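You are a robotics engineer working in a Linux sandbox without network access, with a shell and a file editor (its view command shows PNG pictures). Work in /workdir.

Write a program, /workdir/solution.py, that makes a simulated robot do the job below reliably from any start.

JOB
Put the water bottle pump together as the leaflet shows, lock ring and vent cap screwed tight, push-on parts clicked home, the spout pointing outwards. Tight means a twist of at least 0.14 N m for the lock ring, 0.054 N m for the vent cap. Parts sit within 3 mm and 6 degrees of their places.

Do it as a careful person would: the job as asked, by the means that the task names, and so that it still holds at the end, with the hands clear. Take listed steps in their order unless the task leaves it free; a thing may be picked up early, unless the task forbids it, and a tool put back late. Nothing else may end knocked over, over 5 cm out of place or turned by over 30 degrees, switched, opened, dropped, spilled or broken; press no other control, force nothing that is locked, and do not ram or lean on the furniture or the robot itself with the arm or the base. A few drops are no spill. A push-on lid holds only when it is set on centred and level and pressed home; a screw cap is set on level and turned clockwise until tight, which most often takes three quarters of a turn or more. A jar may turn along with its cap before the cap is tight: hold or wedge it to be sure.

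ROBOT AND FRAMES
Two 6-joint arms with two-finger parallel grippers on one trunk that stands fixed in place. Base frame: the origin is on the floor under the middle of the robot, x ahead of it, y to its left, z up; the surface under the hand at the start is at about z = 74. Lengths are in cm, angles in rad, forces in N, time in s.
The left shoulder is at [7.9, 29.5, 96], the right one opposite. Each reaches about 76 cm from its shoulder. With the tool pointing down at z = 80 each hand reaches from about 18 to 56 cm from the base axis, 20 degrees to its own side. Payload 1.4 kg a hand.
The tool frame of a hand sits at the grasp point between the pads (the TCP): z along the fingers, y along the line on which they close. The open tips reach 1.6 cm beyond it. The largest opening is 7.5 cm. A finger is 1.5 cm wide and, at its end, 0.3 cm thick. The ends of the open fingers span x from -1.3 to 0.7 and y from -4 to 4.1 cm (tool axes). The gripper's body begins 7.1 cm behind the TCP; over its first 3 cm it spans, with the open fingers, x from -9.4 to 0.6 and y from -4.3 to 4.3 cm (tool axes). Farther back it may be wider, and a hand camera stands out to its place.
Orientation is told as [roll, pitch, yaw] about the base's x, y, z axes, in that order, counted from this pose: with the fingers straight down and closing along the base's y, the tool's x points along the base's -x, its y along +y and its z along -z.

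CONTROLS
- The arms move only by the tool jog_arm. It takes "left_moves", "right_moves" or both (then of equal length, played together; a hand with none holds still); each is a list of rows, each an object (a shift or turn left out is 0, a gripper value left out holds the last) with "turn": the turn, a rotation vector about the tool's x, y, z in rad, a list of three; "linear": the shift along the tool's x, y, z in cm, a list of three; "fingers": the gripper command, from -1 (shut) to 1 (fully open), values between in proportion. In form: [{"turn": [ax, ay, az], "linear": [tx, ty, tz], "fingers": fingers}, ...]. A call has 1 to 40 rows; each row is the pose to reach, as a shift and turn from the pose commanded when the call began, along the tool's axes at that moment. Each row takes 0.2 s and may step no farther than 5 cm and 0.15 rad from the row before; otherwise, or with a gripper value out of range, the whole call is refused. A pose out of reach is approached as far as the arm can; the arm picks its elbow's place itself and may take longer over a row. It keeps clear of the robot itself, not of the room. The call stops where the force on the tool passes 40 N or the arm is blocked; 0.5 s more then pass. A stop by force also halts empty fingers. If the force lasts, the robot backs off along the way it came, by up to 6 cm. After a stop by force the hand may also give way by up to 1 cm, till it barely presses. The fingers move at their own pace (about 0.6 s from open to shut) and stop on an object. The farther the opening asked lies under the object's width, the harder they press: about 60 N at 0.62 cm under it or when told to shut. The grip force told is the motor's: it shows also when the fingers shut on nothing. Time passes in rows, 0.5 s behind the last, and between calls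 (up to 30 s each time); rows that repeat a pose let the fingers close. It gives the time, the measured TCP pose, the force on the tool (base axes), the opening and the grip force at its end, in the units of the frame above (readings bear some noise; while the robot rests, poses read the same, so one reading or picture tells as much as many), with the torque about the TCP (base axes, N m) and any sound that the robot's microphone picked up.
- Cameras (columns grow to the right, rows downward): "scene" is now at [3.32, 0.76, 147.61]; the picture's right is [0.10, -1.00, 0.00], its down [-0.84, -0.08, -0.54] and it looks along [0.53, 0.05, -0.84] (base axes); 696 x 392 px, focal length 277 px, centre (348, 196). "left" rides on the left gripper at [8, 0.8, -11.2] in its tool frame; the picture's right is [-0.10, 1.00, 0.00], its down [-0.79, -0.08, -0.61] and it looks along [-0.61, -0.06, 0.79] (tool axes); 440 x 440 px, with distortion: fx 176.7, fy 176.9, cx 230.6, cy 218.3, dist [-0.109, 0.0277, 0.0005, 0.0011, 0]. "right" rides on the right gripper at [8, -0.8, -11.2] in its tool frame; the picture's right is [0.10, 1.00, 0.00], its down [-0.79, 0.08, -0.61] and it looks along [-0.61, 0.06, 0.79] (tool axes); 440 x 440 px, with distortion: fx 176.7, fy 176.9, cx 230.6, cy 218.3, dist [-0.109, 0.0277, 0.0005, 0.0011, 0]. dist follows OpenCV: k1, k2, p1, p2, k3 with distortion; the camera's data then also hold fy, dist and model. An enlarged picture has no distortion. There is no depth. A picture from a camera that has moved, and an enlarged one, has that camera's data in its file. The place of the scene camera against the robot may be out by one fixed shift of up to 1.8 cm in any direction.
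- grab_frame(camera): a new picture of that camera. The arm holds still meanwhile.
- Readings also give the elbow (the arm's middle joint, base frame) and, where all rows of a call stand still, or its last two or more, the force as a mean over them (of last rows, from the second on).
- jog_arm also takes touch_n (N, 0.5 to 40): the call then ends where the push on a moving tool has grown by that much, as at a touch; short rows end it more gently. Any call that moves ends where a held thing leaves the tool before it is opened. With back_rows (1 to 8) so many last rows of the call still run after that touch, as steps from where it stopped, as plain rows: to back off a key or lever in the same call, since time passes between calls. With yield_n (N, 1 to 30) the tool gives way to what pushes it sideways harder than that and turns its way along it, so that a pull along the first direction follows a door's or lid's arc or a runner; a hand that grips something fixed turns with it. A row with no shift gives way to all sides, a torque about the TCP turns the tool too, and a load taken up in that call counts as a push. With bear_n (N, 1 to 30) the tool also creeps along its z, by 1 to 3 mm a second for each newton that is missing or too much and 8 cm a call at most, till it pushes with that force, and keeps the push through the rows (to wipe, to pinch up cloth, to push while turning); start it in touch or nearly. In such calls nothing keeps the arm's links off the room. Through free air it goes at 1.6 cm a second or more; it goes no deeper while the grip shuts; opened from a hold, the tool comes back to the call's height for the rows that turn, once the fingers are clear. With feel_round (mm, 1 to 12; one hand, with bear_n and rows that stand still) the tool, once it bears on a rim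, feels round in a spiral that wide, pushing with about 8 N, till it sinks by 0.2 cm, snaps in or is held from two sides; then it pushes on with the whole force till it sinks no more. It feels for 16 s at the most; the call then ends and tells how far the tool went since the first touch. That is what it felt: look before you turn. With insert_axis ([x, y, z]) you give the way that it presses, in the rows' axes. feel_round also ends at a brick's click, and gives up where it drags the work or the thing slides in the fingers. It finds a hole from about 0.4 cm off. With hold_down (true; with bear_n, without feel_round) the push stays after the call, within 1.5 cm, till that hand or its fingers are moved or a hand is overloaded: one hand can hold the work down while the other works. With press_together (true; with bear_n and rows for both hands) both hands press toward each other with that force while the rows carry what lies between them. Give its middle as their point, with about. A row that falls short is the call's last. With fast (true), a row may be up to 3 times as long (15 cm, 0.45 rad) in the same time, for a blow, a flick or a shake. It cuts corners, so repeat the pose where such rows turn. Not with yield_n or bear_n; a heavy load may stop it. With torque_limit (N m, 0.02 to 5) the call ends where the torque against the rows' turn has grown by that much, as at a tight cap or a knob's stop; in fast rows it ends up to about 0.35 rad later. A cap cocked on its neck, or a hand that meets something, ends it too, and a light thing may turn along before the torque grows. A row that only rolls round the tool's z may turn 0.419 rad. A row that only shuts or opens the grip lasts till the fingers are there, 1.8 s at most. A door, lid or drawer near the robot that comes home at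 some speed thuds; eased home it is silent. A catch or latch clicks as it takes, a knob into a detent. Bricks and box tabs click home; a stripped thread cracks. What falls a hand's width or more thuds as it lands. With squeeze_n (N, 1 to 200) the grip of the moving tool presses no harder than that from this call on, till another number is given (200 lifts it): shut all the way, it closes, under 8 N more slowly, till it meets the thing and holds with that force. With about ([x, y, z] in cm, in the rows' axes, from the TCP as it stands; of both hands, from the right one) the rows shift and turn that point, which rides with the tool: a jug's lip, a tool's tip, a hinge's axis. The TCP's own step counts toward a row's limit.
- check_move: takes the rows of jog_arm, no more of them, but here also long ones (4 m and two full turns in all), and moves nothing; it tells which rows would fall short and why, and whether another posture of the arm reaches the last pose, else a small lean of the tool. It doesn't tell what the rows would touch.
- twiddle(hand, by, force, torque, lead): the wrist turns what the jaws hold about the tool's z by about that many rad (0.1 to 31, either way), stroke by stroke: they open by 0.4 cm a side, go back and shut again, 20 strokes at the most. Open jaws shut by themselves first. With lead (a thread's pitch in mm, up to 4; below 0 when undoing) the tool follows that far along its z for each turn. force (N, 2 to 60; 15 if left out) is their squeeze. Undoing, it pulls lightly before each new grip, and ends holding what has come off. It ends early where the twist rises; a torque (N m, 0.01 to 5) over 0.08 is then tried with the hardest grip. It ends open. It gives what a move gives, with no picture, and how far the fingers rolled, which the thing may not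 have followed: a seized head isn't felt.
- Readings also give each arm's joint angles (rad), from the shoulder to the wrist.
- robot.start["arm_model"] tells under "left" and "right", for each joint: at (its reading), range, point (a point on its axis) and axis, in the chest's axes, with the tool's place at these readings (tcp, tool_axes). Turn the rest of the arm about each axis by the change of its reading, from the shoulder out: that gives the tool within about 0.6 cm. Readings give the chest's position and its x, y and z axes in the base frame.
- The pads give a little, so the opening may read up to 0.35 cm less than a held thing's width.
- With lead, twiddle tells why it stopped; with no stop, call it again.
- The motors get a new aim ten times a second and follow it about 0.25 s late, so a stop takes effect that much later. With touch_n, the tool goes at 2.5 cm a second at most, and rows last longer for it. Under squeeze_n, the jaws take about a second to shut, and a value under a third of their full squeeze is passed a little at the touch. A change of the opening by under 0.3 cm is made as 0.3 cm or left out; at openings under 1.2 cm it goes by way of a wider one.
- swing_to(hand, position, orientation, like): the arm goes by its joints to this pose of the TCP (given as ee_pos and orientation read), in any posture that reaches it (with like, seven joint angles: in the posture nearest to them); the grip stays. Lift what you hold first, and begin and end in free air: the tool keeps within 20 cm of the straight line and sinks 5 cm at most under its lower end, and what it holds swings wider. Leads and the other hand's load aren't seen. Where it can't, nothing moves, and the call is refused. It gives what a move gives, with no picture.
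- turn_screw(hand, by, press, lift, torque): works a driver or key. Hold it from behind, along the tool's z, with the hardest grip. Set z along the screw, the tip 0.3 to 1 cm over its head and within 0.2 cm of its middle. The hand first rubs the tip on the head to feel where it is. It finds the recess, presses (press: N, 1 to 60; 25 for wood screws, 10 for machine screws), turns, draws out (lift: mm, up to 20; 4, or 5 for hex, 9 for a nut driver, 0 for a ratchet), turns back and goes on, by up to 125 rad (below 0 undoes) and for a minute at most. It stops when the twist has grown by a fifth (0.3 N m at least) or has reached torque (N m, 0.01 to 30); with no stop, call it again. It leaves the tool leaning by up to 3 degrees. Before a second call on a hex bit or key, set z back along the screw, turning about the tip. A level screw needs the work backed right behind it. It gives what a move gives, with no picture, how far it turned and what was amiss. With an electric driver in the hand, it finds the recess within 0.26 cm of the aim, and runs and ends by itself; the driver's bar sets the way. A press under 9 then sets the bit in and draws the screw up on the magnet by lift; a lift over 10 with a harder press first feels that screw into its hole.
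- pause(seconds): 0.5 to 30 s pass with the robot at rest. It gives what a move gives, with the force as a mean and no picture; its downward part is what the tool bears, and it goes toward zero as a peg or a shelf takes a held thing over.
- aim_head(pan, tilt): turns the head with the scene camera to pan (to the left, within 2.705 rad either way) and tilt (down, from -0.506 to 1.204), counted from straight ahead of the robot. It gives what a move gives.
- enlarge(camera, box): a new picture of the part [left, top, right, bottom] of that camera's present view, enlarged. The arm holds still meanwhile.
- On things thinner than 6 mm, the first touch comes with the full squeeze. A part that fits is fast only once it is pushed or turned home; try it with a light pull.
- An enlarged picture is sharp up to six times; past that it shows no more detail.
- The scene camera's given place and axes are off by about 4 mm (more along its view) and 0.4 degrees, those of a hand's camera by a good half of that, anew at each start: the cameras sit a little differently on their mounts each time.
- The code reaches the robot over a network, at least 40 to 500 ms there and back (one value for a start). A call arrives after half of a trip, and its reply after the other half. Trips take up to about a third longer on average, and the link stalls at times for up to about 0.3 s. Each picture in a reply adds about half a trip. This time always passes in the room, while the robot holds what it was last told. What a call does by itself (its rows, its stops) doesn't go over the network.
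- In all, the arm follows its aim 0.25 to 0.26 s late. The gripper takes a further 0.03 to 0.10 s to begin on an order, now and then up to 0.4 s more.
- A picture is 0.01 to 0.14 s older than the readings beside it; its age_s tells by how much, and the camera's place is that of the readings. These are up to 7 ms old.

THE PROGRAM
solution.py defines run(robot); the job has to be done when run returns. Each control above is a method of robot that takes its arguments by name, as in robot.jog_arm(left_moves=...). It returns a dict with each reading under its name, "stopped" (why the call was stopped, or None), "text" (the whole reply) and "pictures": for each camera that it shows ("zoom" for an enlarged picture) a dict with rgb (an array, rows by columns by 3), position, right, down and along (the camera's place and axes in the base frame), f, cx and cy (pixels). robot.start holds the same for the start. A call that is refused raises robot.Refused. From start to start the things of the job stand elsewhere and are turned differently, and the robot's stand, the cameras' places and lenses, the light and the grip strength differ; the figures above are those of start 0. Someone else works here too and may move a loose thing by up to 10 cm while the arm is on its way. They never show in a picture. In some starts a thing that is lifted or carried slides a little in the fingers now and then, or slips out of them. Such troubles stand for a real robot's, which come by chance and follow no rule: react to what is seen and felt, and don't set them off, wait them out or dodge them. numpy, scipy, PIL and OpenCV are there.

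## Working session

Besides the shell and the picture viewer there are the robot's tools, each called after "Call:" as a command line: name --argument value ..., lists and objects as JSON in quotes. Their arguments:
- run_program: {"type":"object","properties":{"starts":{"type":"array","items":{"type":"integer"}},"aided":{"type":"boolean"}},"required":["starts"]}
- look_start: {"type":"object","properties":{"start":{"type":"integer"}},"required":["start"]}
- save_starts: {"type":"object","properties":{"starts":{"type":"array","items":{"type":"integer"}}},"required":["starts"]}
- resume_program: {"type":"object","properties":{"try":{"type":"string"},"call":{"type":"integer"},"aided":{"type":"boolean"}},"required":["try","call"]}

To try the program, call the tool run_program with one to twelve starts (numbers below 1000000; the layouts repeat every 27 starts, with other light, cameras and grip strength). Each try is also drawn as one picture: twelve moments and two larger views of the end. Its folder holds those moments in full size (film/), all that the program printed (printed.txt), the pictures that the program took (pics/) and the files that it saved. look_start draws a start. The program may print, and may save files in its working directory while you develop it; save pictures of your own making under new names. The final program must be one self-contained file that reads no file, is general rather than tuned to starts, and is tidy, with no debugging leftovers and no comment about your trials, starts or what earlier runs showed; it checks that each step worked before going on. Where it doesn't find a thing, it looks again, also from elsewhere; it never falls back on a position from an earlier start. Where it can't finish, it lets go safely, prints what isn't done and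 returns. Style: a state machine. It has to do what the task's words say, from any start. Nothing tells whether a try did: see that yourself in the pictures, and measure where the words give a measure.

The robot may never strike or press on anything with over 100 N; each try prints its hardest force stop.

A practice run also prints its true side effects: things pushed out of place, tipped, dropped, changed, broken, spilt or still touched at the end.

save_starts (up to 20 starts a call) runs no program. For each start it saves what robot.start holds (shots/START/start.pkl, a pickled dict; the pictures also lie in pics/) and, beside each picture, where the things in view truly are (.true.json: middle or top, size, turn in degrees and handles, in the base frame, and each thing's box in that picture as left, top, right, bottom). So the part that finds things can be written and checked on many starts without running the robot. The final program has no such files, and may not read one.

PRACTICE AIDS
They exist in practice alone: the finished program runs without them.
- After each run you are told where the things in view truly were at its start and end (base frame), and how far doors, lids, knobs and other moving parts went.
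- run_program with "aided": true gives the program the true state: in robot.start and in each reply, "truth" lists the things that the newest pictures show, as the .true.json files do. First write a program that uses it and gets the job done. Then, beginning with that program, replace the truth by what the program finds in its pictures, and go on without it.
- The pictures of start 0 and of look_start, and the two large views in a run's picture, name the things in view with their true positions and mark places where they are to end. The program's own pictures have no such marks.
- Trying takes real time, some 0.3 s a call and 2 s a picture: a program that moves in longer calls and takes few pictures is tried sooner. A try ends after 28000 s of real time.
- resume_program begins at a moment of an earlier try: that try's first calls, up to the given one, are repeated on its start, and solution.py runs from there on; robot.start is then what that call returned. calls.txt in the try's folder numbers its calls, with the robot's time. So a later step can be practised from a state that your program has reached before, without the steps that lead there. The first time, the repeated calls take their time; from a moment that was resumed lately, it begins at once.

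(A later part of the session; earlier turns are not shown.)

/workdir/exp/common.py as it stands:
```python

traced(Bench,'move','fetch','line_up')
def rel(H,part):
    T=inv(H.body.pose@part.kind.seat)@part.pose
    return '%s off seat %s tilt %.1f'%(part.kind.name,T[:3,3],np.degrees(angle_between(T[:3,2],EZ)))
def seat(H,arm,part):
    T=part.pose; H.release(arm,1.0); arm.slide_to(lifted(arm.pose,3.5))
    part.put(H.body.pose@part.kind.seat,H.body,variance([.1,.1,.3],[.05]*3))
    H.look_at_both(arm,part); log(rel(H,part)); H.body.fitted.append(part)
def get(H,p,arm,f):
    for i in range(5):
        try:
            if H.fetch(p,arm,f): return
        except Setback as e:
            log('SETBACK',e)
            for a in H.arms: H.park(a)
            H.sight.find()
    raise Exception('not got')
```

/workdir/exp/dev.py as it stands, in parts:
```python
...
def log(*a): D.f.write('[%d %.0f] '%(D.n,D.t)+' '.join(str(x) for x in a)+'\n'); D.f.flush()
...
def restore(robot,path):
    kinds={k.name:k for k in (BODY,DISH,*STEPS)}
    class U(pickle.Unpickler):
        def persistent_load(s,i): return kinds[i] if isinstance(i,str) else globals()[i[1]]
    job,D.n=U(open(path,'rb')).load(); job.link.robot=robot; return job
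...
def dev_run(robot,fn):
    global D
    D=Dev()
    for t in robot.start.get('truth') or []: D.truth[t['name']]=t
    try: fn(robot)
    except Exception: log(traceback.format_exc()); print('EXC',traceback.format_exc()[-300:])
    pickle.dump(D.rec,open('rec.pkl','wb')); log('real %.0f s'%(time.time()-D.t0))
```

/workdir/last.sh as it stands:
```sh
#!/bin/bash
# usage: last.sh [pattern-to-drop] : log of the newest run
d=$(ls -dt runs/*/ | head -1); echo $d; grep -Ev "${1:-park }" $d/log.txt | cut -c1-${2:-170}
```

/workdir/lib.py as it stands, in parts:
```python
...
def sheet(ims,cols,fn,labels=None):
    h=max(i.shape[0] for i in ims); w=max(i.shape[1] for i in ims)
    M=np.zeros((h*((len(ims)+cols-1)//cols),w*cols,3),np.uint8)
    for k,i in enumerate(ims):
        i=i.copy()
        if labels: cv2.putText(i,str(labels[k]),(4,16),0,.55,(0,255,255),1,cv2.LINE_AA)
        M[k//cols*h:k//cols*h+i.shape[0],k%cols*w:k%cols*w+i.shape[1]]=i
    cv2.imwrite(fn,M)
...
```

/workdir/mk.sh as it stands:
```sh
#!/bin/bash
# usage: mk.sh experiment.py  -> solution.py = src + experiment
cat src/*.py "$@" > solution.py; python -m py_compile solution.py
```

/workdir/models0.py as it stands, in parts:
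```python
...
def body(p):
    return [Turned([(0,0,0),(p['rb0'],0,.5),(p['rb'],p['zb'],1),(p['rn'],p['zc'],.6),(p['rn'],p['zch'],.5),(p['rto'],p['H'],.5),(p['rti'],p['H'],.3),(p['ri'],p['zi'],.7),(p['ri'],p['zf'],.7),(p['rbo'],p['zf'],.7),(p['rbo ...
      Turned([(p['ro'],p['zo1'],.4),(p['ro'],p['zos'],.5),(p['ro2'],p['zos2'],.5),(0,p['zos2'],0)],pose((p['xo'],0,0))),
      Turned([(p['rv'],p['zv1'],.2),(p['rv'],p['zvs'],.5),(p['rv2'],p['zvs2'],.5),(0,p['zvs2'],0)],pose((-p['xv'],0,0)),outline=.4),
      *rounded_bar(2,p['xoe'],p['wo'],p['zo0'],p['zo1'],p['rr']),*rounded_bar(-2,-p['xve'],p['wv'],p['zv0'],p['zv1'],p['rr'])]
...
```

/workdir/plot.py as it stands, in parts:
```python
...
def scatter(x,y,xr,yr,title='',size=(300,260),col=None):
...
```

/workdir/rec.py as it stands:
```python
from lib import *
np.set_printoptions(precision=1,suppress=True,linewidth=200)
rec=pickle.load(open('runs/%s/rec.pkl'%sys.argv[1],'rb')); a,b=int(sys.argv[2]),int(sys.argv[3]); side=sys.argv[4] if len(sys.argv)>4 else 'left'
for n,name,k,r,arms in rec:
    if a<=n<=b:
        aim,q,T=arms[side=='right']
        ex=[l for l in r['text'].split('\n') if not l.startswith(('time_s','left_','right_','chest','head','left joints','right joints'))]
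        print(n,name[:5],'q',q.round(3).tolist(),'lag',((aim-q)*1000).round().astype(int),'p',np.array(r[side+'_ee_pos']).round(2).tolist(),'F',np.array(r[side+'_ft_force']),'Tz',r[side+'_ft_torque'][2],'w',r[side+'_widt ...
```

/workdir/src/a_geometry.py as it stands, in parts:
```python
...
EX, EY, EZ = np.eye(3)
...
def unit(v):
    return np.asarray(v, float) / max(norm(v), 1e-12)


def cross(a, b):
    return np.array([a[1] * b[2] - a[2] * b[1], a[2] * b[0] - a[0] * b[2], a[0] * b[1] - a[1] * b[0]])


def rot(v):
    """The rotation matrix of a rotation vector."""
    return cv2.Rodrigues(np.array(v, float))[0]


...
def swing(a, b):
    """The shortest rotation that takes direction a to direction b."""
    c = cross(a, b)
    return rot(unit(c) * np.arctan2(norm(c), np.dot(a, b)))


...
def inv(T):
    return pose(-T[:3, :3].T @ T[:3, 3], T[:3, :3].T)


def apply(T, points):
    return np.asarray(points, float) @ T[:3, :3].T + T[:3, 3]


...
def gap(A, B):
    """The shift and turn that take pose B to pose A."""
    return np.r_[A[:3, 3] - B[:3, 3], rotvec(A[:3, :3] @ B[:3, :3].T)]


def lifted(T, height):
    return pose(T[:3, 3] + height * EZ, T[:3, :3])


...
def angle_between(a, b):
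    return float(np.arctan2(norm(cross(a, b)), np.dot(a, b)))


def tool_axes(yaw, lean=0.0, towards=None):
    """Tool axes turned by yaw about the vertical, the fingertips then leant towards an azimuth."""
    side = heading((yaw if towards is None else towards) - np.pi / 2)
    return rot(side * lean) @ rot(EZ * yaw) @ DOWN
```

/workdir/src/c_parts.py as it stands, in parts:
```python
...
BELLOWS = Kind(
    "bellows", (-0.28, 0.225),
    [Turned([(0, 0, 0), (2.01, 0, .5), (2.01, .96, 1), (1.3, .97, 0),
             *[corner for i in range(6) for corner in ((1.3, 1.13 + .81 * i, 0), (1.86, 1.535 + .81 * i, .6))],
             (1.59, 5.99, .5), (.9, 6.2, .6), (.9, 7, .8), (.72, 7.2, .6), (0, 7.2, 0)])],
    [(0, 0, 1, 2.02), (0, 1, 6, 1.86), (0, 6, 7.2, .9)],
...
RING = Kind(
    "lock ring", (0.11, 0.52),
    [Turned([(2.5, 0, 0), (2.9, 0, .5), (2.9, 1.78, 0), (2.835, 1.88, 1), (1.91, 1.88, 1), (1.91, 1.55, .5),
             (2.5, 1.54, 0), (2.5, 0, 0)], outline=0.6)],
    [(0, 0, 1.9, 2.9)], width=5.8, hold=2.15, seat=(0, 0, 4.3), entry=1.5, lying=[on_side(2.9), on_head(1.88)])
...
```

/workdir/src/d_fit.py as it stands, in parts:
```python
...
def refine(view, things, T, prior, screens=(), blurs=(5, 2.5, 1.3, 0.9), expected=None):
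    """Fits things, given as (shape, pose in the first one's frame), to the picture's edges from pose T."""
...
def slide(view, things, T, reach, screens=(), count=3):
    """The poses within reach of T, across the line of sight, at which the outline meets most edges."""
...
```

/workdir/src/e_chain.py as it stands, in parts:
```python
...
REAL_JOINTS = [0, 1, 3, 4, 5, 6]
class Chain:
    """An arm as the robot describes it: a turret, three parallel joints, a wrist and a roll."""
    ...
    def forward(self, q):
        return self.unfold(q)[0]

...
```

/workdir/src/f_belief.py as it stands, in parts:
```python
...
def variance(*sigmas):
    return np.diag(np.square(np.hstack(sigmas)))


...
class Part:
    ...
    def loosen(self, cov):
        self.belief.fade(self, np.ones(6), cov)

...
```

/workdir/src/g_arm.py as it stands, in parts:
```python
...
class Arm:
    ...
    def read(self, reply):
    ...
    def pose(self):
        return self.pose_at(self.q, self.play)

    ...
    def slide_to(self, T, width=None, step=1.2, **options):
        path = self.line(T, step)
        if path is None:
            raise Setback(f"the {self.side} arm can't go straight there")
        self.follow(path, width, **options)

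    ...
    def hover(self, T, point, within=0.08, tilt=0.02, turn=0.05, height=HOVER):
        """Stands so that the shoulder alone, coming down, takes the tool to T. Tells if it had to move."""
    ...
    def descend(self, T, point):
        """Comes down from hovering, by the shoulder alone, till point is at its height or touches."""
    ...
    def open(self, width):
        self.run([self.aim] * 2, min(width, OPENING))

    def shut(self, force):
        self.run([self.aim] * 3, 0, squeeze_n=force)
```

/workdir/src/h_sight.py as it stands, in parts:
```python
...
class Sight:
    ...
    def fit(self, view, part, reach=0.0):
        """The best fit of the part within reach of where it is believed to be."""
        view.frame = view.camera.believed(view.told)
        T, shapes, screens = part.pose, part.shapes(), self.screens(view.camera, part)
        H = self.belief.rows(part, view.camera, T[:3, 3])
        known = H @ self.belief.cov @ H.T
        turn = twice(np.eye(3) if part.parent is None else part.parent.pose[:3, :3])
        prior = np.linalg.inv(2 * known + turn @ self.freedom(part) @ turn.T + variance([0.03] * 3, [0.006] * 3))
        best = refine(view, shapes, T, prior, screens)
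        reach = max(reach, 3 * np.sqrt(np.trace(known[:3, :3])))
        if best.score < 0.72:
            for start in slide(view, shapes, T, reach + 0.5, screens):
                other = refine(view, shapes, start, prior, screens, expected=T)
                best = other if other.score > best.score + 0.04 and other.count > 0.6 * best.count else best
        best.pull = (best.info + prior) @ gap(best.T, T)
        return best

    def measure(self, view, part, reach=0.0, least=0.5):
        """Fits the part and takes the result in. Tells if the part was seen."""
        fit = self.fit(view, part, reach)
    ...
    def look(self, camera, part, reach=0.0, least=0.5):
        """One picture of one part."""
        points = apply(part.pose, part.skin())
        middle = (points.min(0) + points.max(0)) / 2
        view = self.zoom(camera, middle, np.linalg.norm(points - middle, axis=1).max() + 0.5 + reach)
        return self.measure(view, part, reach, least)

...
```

View /workdir/tmp/m.png

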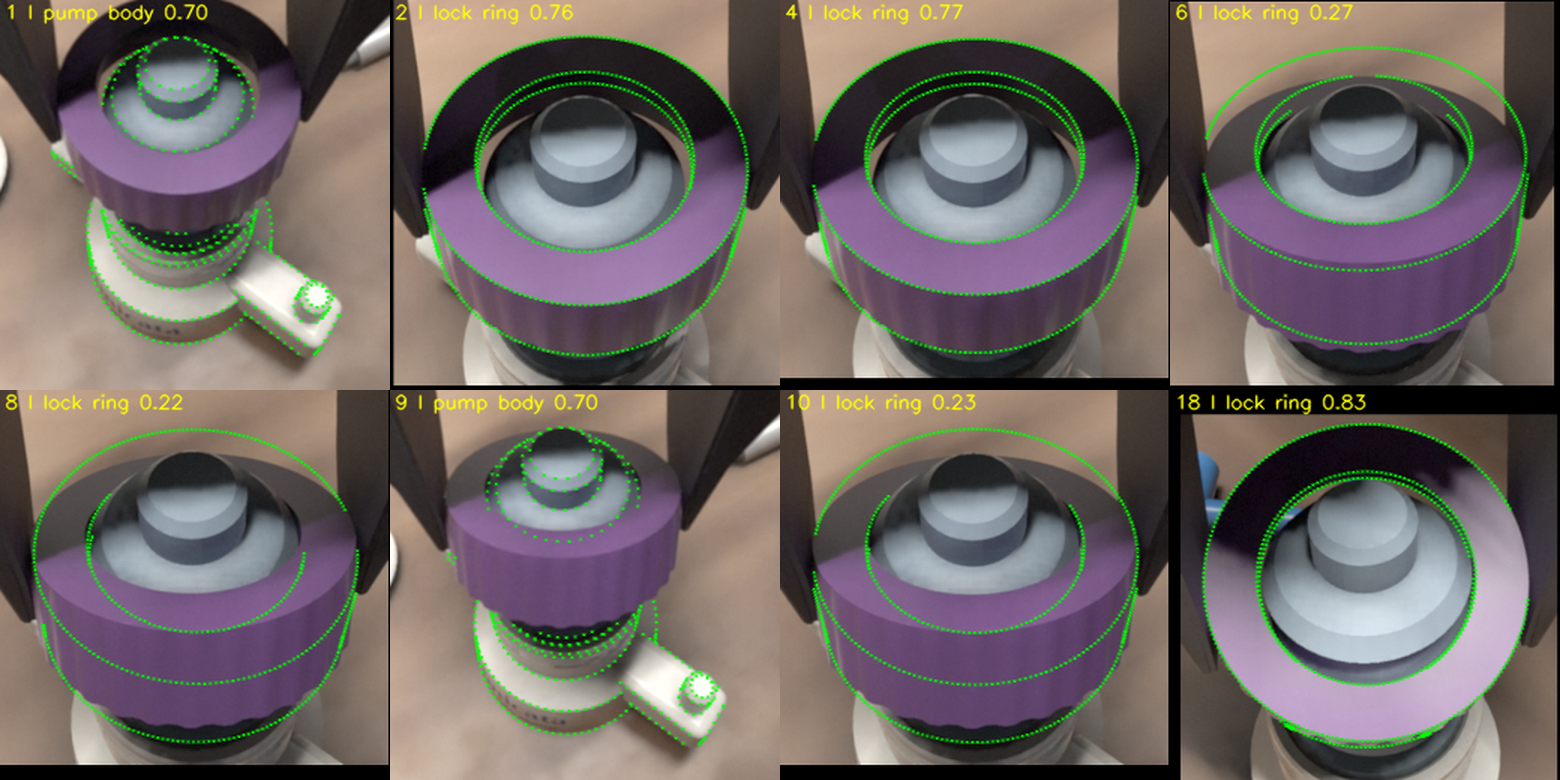

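```bash
cd /workdir && python rec.py 014_start0 225 225 | cut -c100-200;  python rec.py 014_start0 280 280 | cut -c100-200; python - <<'E'
s=open('/workdir/src/h_sight.py').read()
old=s[s.index('        if best.score < 0.72:'):s.index('        best.pull =')]
new='''        if best.score < 0.72:
            starts = slide(view, shapes, T, reach + 0.5, screens)
            if isinstance(part.parent, Arm) and best.score < 0.6:
                pads = part.parent.pose @ pose(EZ)
                starts += [pads @ pose(R=rot(a * EY)) @ inv(pads) @ T for a in (0.13, -0.13, 0.28, -0.28, 0.45, -0.45)]
            for start in starts:
                other = refine(view, shapes, start, prior, screens, expected=T)
                best = other if other.score > best.score + 0.04 and other.count > 0.6 * best.count else best
'''
s=s.replace(old,new)
open('/workdir/src/h_sight.py','w').write(s)
E
cat > exp/e7.py <<'E'
def main(robot):
    H=restore(robot,'/workdir/runs/014_start0/cp_ringon.pkl'); S=H.sight; L,R=H.arms
    p=H.parts[RING]; b=H.parts[BELLOWS]; L.shut(200); log(L.width,L.grip_force)
    R0=H.body.pose[:3,:3]; R0=swing(p.pose[:3,2],EZ)@p.pose[:3,:3]
    def lip(): return inv(b.pose)@p.pose@pose(1.55*EZ)
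    for tilt,ed,et in [(.15,0,0),(.15,.12,0),(.15,-.12,0),(.15,0,.12),(.15,0,-.12),(0,0,0),(0,.06,0),(0,-.06,0)]:
        def tool(h,tilt=tilt):
            top=apply(b.pose,6.15*EZ); d=unit((L.chain.points[0]-top)*(1,1,0)); c=top+ed*d+et*cross(EZ,d)+h*EZ
            return pose(c,rot(cross(d,EZ)*tilt)@R0)@pose(-1.55*EZ)@inv(p.local),c
        L.slide_to(tool(1.6)[0])
        for i in range(4):
            moved=L.hover(*tool(0),within=.05+.015*i,height=.035)
            if i and not moved: break
            b.loosen(variance([.05,.05,0],[.01,.01,0])) if i==0 else 0
            S.look(L,b); S.look(L,p)
            if i==0: S.look(S.head,b); S.look(S.head,p)
        loc=p.local.copy(); L.descend(*tool(-.7)); S.look(L,p); S.look(L,b); T=lip()
        log('RESULT',tilt,ed,et,'lip',T[:3,3],'tilt %.1f'%np.degrees(angle_between(T[:3,2],EZ)),'pivot',np.degrees(gap(p.local,loc)[3:]).round(1),'bel tilt %.1f'%np.degrees(angle_between(b.pose[:3,2],EZ)),L.wrench[:3].round())
        L.slide_to(lifted(L.pose,1.5))
def run(robot): dev_run(robot,main)
E
./mk.sh exp/dev.py exp/common.py exp/e7.py
```

```text
, 77.57] F [-0.2  1.   4.5] Tz -0.09 w 3.57 14.0
01] F [1.1 1.6 4.1] Tz -0.06 w 5.77 16.5
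```

Call:
resume_program --try "014_start0" --call 305

```text
start 0: the program ran to its end; ended at 579 s after 174 calls; force stops 0; side effects: pump ring is still touched; pump bellows does not stay where it was left; picture: runs/017_start0/film.png
truly, at the start (base frame, cm): pump body middle [49.0, 1.4, 76.9], turned -98.0 degrees; seal ring middle [57.8, -2.6, 74.4], turned -31.0 degrees; valve ball middle [46.4, 17.2, 75.2], turned -120.0 degrees; bellows middle [34.6, 19.7, 77.6], turned 105.0 degrees; valve cage middle [47.1, 29.6, 75.3], turned 165.0 degrees; lock ring middle [50.5, -13.4, 74.9], turned 114.0 degrees; vent cap middle [42.8, -12.9, 74.8], turned 132.0 degrees; riser pipe middle [41.4, -2.6, 74.8], turned 158.0 degrees; spout middle [34.4, 1.0, 74.8], turned 129.0 degrees; press top middle [51.0, -25.9, 75.0], turned -49.0 degrees; new lamp disc middle [37.0, -50.0, 74.9], turned -90.0 degrees; small dish middle [46.4, 17.2, 74.5], turned -120.0 degrees; frosted lens middle [47.0, -47.0, 74.8], turned -90.0 degrees; spot lamp base middle [44.0, -65.0, 76.9], turned -90.0 degrees; reflector middle [55.0, -53.0, 75.2], turned -90.0 degrees; burnt lamp disc middle [33.0, -75.0, 74.9], turned -90.0 degrees
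truly, at the end (base frame, cm): pump body middle [38.3, 11.0, 76.9], turned -161.0 degrees; bellows middle [38.2, 11.1, 82.5], turned 65.0 degrees; lock ring middle [38.0, 11.2, 84.2], turned 147.0 degrees; vent cap middle [42.8, -12.9, 74.8], turned 132.0 degrees; riser pipe middle [41.4, -2.6, 74.8], turned 158.0 degrees; spout middle [34.4, 1.0, 74.8], turned 129.0 degrees; press top middle [51.0, -25.9, 75.0], turned -49.0 degrees; small dish middle [46.4, 17.2, 74.5], turned -120.0 degrees; new lamp disc middle [37.0, -50.0, 74.9], turned -90.0 degrees; frosted lens middle [47.0, -47.0, 74.8], turned -90.0 degrees; leaflet middle [72.5, 0.3, 87.3], turned -88.0 degrees; reflector middle [55.0, -53.0, 75.2], turned -90.0 degrees; spot lamp base middle [44.0, -65.0, 76.9], turned -90.0 degrees
```

```bash
cd /workdir && ./last.sh "park |fit#|hover"
```

```text
runs/017_start0/
[306 371] 5.71 59.1
[323 394]   descend [-0.25  0.06 -0.14  0.75  1.25 -0.02] F [-4.  3.  1. -5.  5. -7.]
[325 394] RESULT 0.15 0 0 lip [ 0.13 -0.12  5.31] tilt 10.3 pivot [ 0.   0.  -0.1] bel tilt 0.3 [-4.  3.  1.]
[341 415]   descend [-0.08 -0.12  0.33  0.29  0.46  0.26] F [ -5.   4.  11. -19. -12.  -1.]
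[343 415] RESULT 0.15 0.12 0 lip [ 0.17 -0.11  5.88] tilt 1.3 pivot [ 0.4 -9.8  0.8] bel tilt 0.6 [-5.  4. 11.]
[364 444]   descend [-0.44  0.65 -0.91  2.67  1.97 -0.87] F [ -5.   3.   0.  17.  10. -10.]
[366 444] RESULT 0.15 -0.12 0 lip [ 0.01 -0.09  4.33] tilt 15.0 pivot [-0.1 -0.2 -0.1] bel tilt 3.7 [-5.  3.  0.]
[395 484]   descend [-0.18  0.09  0.04  0.3   0.22  0.03] F [-1.  3.  2. -5. 12. -5.]
[397 484] RESULT 0.15 0 0.12 lip [ 0.07 -0.03  5.46] tilt 10.4 pivot [ 0.  0. -0.] bel tilt 1.5 [-1.  3.  2.]
[416 510]   descend [-0.28  0.01 -0.28  0.52  0.4   0.62] F [-9.  6. -0. -8.  3. -2.]
[418 510] RESULT 0.15 0 -0.12 lip [ 0.1  -0.14  5.16] tilt 9.9 pivot [ 0.1  0.  -0.3] bel tilt 0.7 [-9.  6. -0.]
[432 525]   descend [-0.26  0.14 -0.04  0.48  0.86  0.28] F [-4.  3.  0. -5.  6.  6.]
[434 525] RESULT 0 0 0 lip [ 0.12 -0.17  5.44] tilt 1.3 pivot [ 0.1  0.  -0.4] bel tilt 0.4 [-4.  3.  0.]
[447 539]   descend [-0.17  0.01  0.35  0.23  0.7  -0.23] F [ -7.   5.   9. -17. -19.   2.]
[449 539] RESULT 0 0.06 0 lip [ 0.13 -0.08  5.88] tilt 1.9 pivot [ 0.  -2.4 -0.1] bel tilt 0.3 [-7.  5.  9.]
[476 578]   descend [-0.28  0.04 -0.06  0.61  0.6  -0.49] F [-6.  4.  1. -4. 10. -4.]
[478 578] RESULT 0 -0.06 0 lip [ 0.16 -0.08  5.4 ] tilt 0.9 pivot [-0.   0.   0.1] bel tilt 0.4 [-6.  4.  1.]
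[479 579] real 129 s
```

```bash
cd /workdir && grep hover runs/017_start0/log.txt | cut -c1-120 | head -20; python rec.py 017_start0 344 364 | cut -c1-110;  python rec.py 017_start0 367 384 | cut -c1-110
```

```text
[313 386]   hover l 6 calls; miss [-0.04 -0.03  0.  ] [-0.1 -0.  -0.1] up 34 lag [  6  20   3 -11   9   9]
[320 393]   hover l 3 calls; miss [0.   0.01 0.  ] [-0.2 -0.1 -0.2] up 34 lag [ 5 20  0 -9 10  7]
[322 393]   hover l 0 calls; miss [-0.02  0.02  0.01] [-0.2 -0.1 -0.1] up 35 lag [ 5 20  0 -9 10  7]
[334 412]   hover l 7 calls; miss [ 0.07 -0.02 -0.02] [-0.1 -0.2 -0.4] up 32 lag [  5  21   3 -12  10   5]
[338 412]   hover l 0 calls; miss [ 0.05  0.02 -0.01] [-0.1 -0.1 -0.4] up 31 lag [  5  21   3 -12  10   5]
[352 434]   hover l 7 calls; miss [ 0.19 -0.06 -0.06] [-0.3  0.   0.1] up 38 lag [ 5 29 -8 -8  8  5]
[359 441]   hover l 3 calls; miss [0.02 0.08 0.01] [0.2 0.2 0.3] up 30 lag [  5  22  -4 -11  10  10]
[361 441]   hover l 0 calls; miss [0.03 0.07 0.01] [0.2 0.2 0.4] up 30 lag [  5  22  -4 -11  10  10]
[374 460]   hover l 6 calls; miss [0.   0.02 0.  ] [-0.3 -0.   0.2] up 33 lag [ 3 19  3 -6  7  9]
[381 467]   hover l 3 calls; miss [ 0.06  0.03 -0.01] [0.2 0.6 0.6] up 29 lag [  6  18   0 -16   7   7]
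[386 474]   hover l 3 calls; miss [-0.02  0.1   0.02] [0.5 0.8 0.3] up 27 lag [  5  18  -2 -13   8   8]
[392 482]   hover l 4 calls; miss [ 0.01 -0.02 -0.01] [ 0.2  0.6 -0.1] up 28 lag [ 6 18 -2 -8  7  7]
[406 501]   hover l 7 calls; miss [ 0.03 -0.02 -0.01] [-0.3  0.  -0.4] up 29 lag [  6  20   1 -11   8   3]
[413 508]   hover l 3 calls; miss [0.01 0.05 0.  ] [ 0.2  0.7 -0.6] up 25 lag [ 6 17 -5 -1  8  4]
[415 508]   hover l 0 calls; miss [ 0.04  0.05 -0.  ] [ 0.2  0.7 -0.7] up 26 lag [ 6 17 -5 -1  8  4]
[424 521]   hover l 4 calls; miss [ 0.05 -0.02 -0.02] [ 0.1 -0.1 -0.1] up 34 lag [  5  21   0 -14  11  -9]
[429 523]   hover l 1 calls; miss [-0.03 -0.03  0.  ] [ 0.3  0.2 -0.3] up 34 lag [  7  22  -2 -10  11  -9]
[431 523]   hover l 0 calls; miss [-0.02 -0.04 -0.  ] [ 0.2  0.2 -0.4] up 34 lag [  7  22  -2 -10  11  -9]
[440 536]   hover l 4 calls; miss [-0.05  0.02  0.02] [0.3 0.1 0.2] up 33 lag [ 6 25 -3 -3 13 11]
[444 536]   hover l 0 calls; miss [0.   0.01 0.  ] [0.3 0.1 0.1] up 33 lag [ 6 25 -3 -3 13 11]
344 jog_a q [0.566, 0.755, 1.282, 1.211, 1.585, 0.085] lag [  8 -35 -23  30  10   7] p [37.82, 9.66, 86.14] F 
345 jog_a q [0.559, 0.943, 0.978, 1.458, 1.581, 0.088] lag [ -4  36 -32  54  11  18] p [38.57, 9.42, 86.39] F 
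346 jog_a q [0.562, 0.951, 0.962, 1.443, 1.582, 0.094] lag [  5  28 -16  -4   9  12] p [39.05, 8.95, 86.18] F 
347 jog_a q [0.564, 0.931, 1.002, 1.433, 1.584, 0.094] lag [ 3 24  1 -6  9  5] p [38.55, 9.24, 86.22] F [-1.  
348 jog_a q [0.564, 0.93, 1.008, 1.431, 1.584, 0.093] lag [ 4 25 -5 -7  9  6] p [38.47, 9.3, 86.14] F [-8.8  5
349 jog_a q [0.564, 0.932, 1.006, 1.424, 1.585, 0.094] lag [ 3 23 -3 -7  8  5] p [38.62, 9.18, 86.02] F [-4.9 
350 jog_a q [0.563, 0.932, 1.006, 1.423, 1.585, 0.093] lag [ 4 23 -4 -4  8  6] p [38.65, 9.23, 86.01] F [-4.  
351 jog_a q [0.561, 0.934, 1.007, 1.42, 1.585, 0.093] lag [ 6 21 -5  0  8  6] p [38.73, 9.28, 85.9] F [ 0.1 -0
352 jog_a q [0.564, 0.918, 1.01, 1.431, 1.585, 0.093] lag [ 5 29 -8 -8  8  5] p [38.53, 9.28, 86.55] F [-5.2  
357 jog_a q [0.562, 0.935, 0.992, 1.443, 1.581, 0.078] lag [ 5 28 -6 -3 11 10] p [38.57, 9.3, 86.31] F [-5.7  
358 jog_a q [0.563, 0.94, 0.991, 1.446, 1.582, 0.079] lag [  5  23  -6 -14  10   9] p [38.47, 9.36, 86.17] F [
359 jog_a q [0.563, 0.935, 0.99, 1.438, 1.581, 0.078] lag [  5  22  -4 -11  10  10] p [38.7, 9.2, 86.3] F [-8.
362 jog_a q [0.564, 0.971, 0.988, 1.44, 1.587, 0.078] lag [  4  41  -2 -12   4  10] p [38.43, 9.45, 85.04] F [
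363 jog_a q [0.564, 0.974, 0.989, 1.446, 1.593, 0.079] lag [  4  55  -4 -18  -2   9] p [38.32, 9.65, 84.96] F 
364 jog_a q [0.564, 1.017, 0.988, 1.447, 1.602, 0.078] lag [  4  25  -2 -20 -10  10] p [37.97, 10.03, 83.46] F
367 jog_a q [0.563, 1.01, 0.976, 1.455, 1.608, 0.078] lag [  6 -37 -30  64  18  10] p [38.23, 10.03, 83.96] F 
368 jog_a q [0.556, 0.934, 0.994, 1.462, 1.581, 0.077] lag [ -8 -41  16  40 -21   8] p [38.32, 9.75, 86.53] F 
369 jog_a q [0.556, 0.899, 1.04, 1.415, 1.583, 0.072] lag [ 5 25  2 -2  7 11] p [38.52, 9.71, 86.62] F [-4.1  
370 jog_a q [0.559, 0.902, 1.039, 1.43, 1.582, 0.074] lag [ 4 22  3 -8  9  9] p [38.18, 9.76, 86.68] F [-0.5  
371 jog_a q [0.559, 0.901, 1.04, 1.425, 1.582, 0.074] lag [ 2 22  2 -4  9  9] p [38.23, 9.7, 86.64] F [-0.7  1
372 jog_a q [0.558, 0.903, 1.039, 1.424, 1.582, 0.074] lag [ 2 21  3 -2  9  9] p [38.27, 9.72, 86.58] F [-2.9 
373 jog_a q [0.557, 0.905, 1.037, 1.433, 1.582, 0.075] lag [ 2 19  5 -9  8  8] p [38.16, 9.86, 86.62] F [0.5 0
374 jog_a q [0.556, 0.905, 1.039, 1.428, 1.584, 0.074] lag [ 3 19  3 -6  7  9] p [38.24, 9.88, 86.56] F [-4.2 
379 jog_a q [0.558, 0.904, 1.045, 1.421, 1.583, 0.076] lag [  7  20  -3 -11   7   7] p [38.21, 9.8, 86.43] F [
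380 jog_a q [0.559, 0.903, 1.048, 1.413, 1.582, 0.073] lag [  7  21  -6 -10   8  10] p [38.29, 9.68, 86.35] F 
381 jog_a q [0.562, 0.906, 1.042, 1.415, 1.584, 0.076] lag [  6  18   0 -16   7   7] p [38.28, 9.56, 86.35] F 
384 jog_a q [0.562, 0.906, 1.042, 1.415, 1.584, 0.076] lag [  5  17   0 -14   7   7] p [38.28, 9.55, 86.32] F 
```

```bash
cd /workdir && cat > exp/e8.py <<'E'
def main(robot):
    H=restore(robot,'/workdir/runs/011_start0/cp_body.pkl'); S=H.sight; L,R=H.arms
    for a in H.arms: a.strain=np.zeros(6); a.aim_known=True
    rng=np.random.default_rng(0); out=[]
    for P in (pose((38,10,90),tool_axes(-.5)),pose((42,30,85),tool_axes(.6))):
        L.slide_to(P); base=np.array([7,30,18,25,18,14])/1000
        L.run([L.q]*3)
        for i in range(70):
            on=np.array([1,0,1,1,1,1]) if i<50 else np.array([0,1,0,0,0,0])
            A=rng.choice([-1,1],6)*base*rng.uniform(.9,2.6,6)*on; q=L.q.copy()
            L.run([q,q+A,q]); out.append((A,L.q-q))
    pickle.dump(out,open('pulse.pkl','wb'))
def run(robot): dev_run(robot,main)
E
./mk.sh exp/dev.py exp/common.py exp/e8.py; cat plot.py | head -20
```

```text
import numpy as np,cv2
def scatter(x,y,xr,yr,title='',size=(300,260),col=None):
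    im=np.full((size[1],size[0],3),255,np.uint8)
    X=lambda v:int((v-xr[0])/(xr[1]-xr[0])*size[0]); Y=lambda v:int((1-(v-yr[0])/(yr[1]-yr[0]))*size[1])
    st=lambda r:10**np.floor(np.log10((r[1]-r[0])/2.5))
    for v in np.arange(np.ceil(xr[0]/st(xr))*st(xr),xr[1],st(xr)): cv2.line(im,(X(v),0),(X(v),size[1]),(150,150,150) if abs(v)<1e-9 else (230,230,230))
    for v in np.arange(np.ceil(yr[0]/st(yr))*st(yr),yr[1],st(yr)): cv2.line(im,(0,Y(v)),(size[0],Y(v)),(150,150,150) if abs(v)<1e-9 else (230,230,230))
    for i,(a,b) in enumerate(zip(x,y)): cv2.circle(im,(X(a),Y(b)),2,(200,0,0) if col is None else col[i],-1)
    cv2.putText(im,f'{title} grid {st(xr):g},{st(yr):g}',(4,14),0,.45,(0,0,200)); cv2.rectangle(im,(0,0),(size[0]-1,size[1]-1),(0,0,0))
    return im
```

Call:
resume_program --try "011_start0" --call 57

```text
start 0: the program ran to its end; ended at 247 s after 144 calls; force stops 0; side effects: none; picture: runs/018_start0/film.png
truly, at the start (base frame, cm): pump body middle [49.0, 1.4, 76.9], turned -98.0 degrees; seal ring middle [57.8, -2.6, 74.4], turned -31.0 degrees; valve ball middle [46.4, 17.2, 75.2], turned -120.0 degrees; bellows middle [34.6, 19.7, 77.6], turned 105.0 degrees; valve cage middle [47.1, 29.6, 75.3], turned 165.0 degrees; lock ring middle [50.5, -13.4, 74.9], turned 114.0 degrees; vent cap middle [42.8, -12.9, 74.8], turned 132.0 degrees; riser pipe middle [41.4, -2.6, 74.8], turned 158.0 degrees; spout middle [34.4, 1.0, 74.8], turned 129.0 degrees; press top middle [51.0, -25.9, 75.0], turned -49.0 degrees; new lamp disc middle [37.0, -50.0, 74.9], turned -90.0 degrees; small dish middle [46.4, 17.2, 74.5], turned -120.0 degrees; frosted lens middle [47.0, -47.0, 74.8], turned -90.0 degrees; spot lamp base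 middle [44.0, -65.0, 76.9], turned -90.0 degrees; reflector middle [55.0, -53.0, 75.2], turned -90.0 degrees; burnt lamp disc middle [33.0, -75.0, 74.9], turned -90.0 degrees
truly, at the end (base frame, cm): pump body middle [38.4, 10.8, 76.9], turned -161.0 degrees; seal ring middle [57.8, -2.6, 74.4], turned -31.0 degrees; valve ball middle [46.4, 17.2, 75.2], turned -120.0 degrees; bellows middle [39.7, 25.9, 77.6], turned 105.0 degrees; valve cage middle [47.1, 29.6, 75.3], turned 165.0 degrees; lock ring middle [50.5, -13.4, 74.9], turned 114.0 degrees; vent cap middle [42.8, -12.9, 74.8], turned 132.0 degrees; riser pipe middle [41.4, -2.6, 74.8], turned 158.0 degrees; spout middle [34.4, 1.0, 74.8], turned 129.0 degrees; press top middle [51.0, -25.9, 75.0], turned -49.0 degrees; small dish middle [46.4, 17.2, 74.5], turned -120.0 degrees; new lamp disc middle [37.0, -50.0, 74.9], turned -90.0 degrees; frosted lens middle [47.0, -47.0, 74.8], turned -90.0 degrees; reflector middle [55.0, -53.0, 75.2], turned -90.0 degrees; spot lamp base middle [44.0, -65.0, 76.9], turned -90.0 degrees; pump carton middle [80.0, 33.0, 81.5], turned -76.0 degrees
```

```bash
cd /workdir && cat > tmp/p.py <<'E'
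from lib import *; from plot import scatter
o=pickle.load(open('runs/018_start0/pulse.pkl','rb')); A=np.array([a for a,d in o])*1000; Dq=np.array([d for a,d in o])*1000
col=[(200,0,0)]*70+[(0,0,220)]*70
sheet([scatter(A[:,j],Dq[:,j],(-r,r),(-y,y),'j%d'%j,(480,400),col) for j,(r,y) in enumerate([(20,12),(85,45),(50,25),(70,35),(50,25),(40,22)])],3,'tmp/a.png')
E
python tmp/p.py
```

```text
(no output)
```

View /workdir/tmp/a.png

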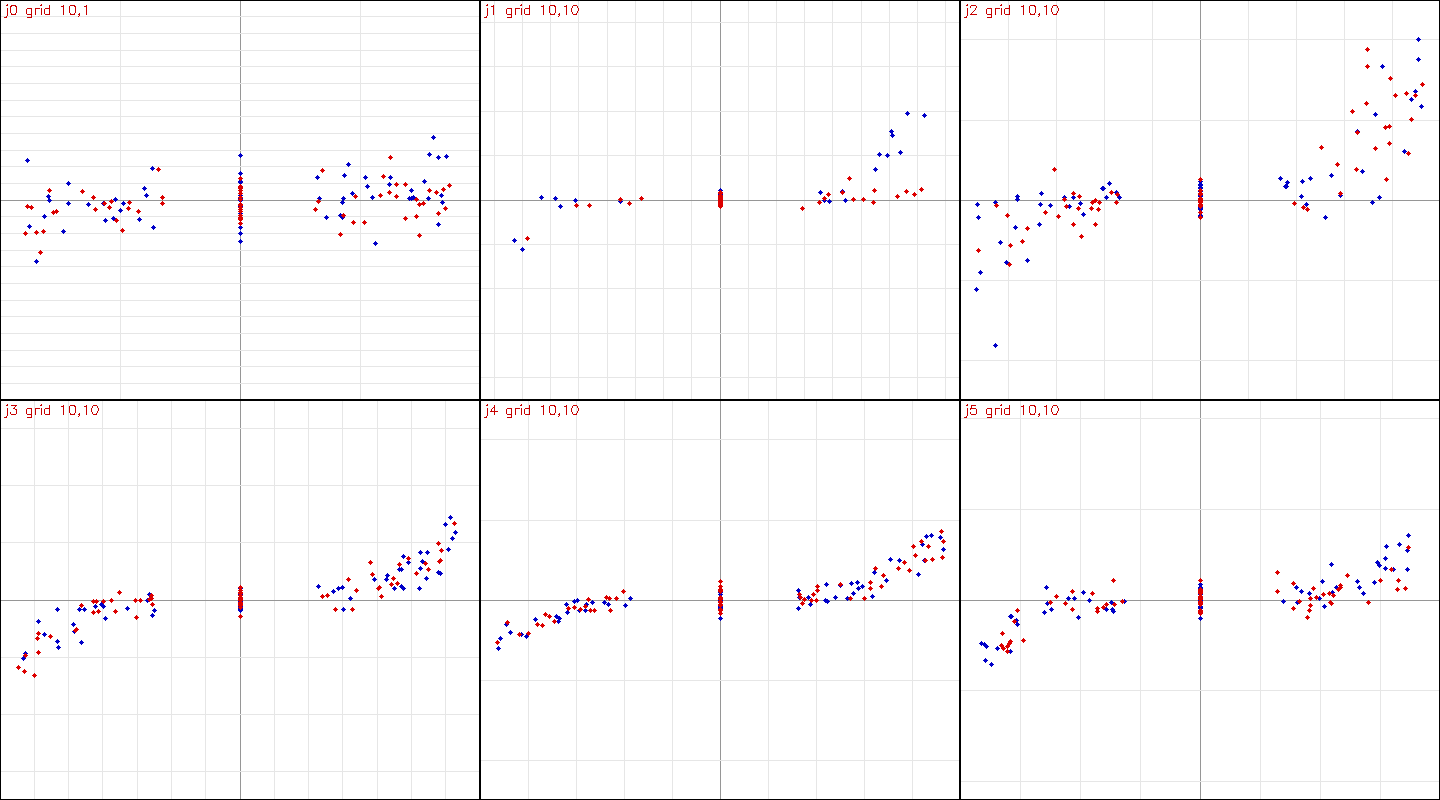

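```bash
cd /workdir && cat > tmp/p.py <<'E'
from lib import *; from plot import scatter
o=pickle.load(open('runs/018_start0/pulse.pkl','rb')); A=np.array([a for a,d in o])*1000
rec=pickle.load(open('runs/018_start0/rec.pkl','rb')); rec=[r for r in rec]
qc=np.array([np.array(r[3]['left_joint angles'])[REAL_JOINTS] for r in rec])*1000; qf=np.array([r[4][0][1] for r in rec])*1000
idx=np.r_[2:72,74:144]; dc=(qc[idx]-qc[idx-1]); df=qf[idx]-qf[idx-1]
for j in range(6): m=A[:,j]==0; print(j,dc[m,j].std(),df[m,j].std(),(qc-qf)[:,j].std(),(qc-qf)[:,j].mean())
P=np.array([r[3]['right_ee_pos']+r[3]['right_orientation']+r[3]['right_joint angles'] for r in rec]); print(P[:6],P.std(0))
ch=Chain(pickle.load(open('shots/0/start.pkl','rb')),'left')
g=np.array([gap(ch.forward(a/1000),ch.forward(b/1000)) for a,b in zip(qc,qf)]); print(g.std(0),g.mean(0))
col=[(200,0,0)]*70+[(0,0,220)]*70
sheet([scatter(A[:,j],dc[:,j],(-r,r),(-y,y),'j%d'%j,(400,260),col) for j,(r,y) in enumerate([(20,12),(85,45),(50,25),(70,35),(50,25),(40,22)])],3,'tmp/a.png')
E
python tmp/p.py
```

```text
0 1.5256146302392357 1.015359140350944 0.7352521623757384 -0.6600019025957395
1 0.29580398915498074 0.7690111957646979 0.9381575402216672 0.8283630349692083
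2 0.5385164807134504 1.2598090705509473 1.3642452420829452 -0.728083839466371
3 0.7545694136393285 1.1717389885865037 1.1600339569154785 -0.08030272393354683
4 0.7053367989832942 0.9142818669742928 0.755968907443837 0.04580497327674335
5 0.0 0.9608627604490679 0.7986523478986098 -0.7464778160440789
[[ 30.84  -39.09  103.21   -0.004  -0.354  -0.346  -0.347  -0.168   0.      1.77    1.187   1.574  -0.002]
 [ 30.84  -39.09  103.21   -0.004  -0.354  -0.346  -0.349  -0.168   0.      1.77    1.185   1.574  -0.002]
 [ 30.84  -39.09  103.21   -0.004  -0.354  -0.346  -0.349  -0.169   0.      1.77    1.185   1.574  -0.002]
 [ 30.83  -39.09  103.2    -0.004  -0.354  -0.346  -0.349  -0.169   0.      1.772   1.185   1.574  -0.002]
 [ 30.83  -39.09  103.2    -0.004  -0.354  -0.346  -0.349  -0.169   0.      1.772   1.185   1.574  -0.002]
 [ 30.83  -39.09  103.19   -0.004  -0.354  -0.346  -0.349  -0.169   0.      1.772   1.185   1.574  -0.002]] [0.019 0.012 0.022 0.002 0.003 0.002 0.001 0.002 0.    0.002 0.003 0.002 0.002]
[0.026 0.024 0.022 0.001 0.001 0.001] [ 0.025  0.024 -0.015  0.     0.    -0.   ]
```

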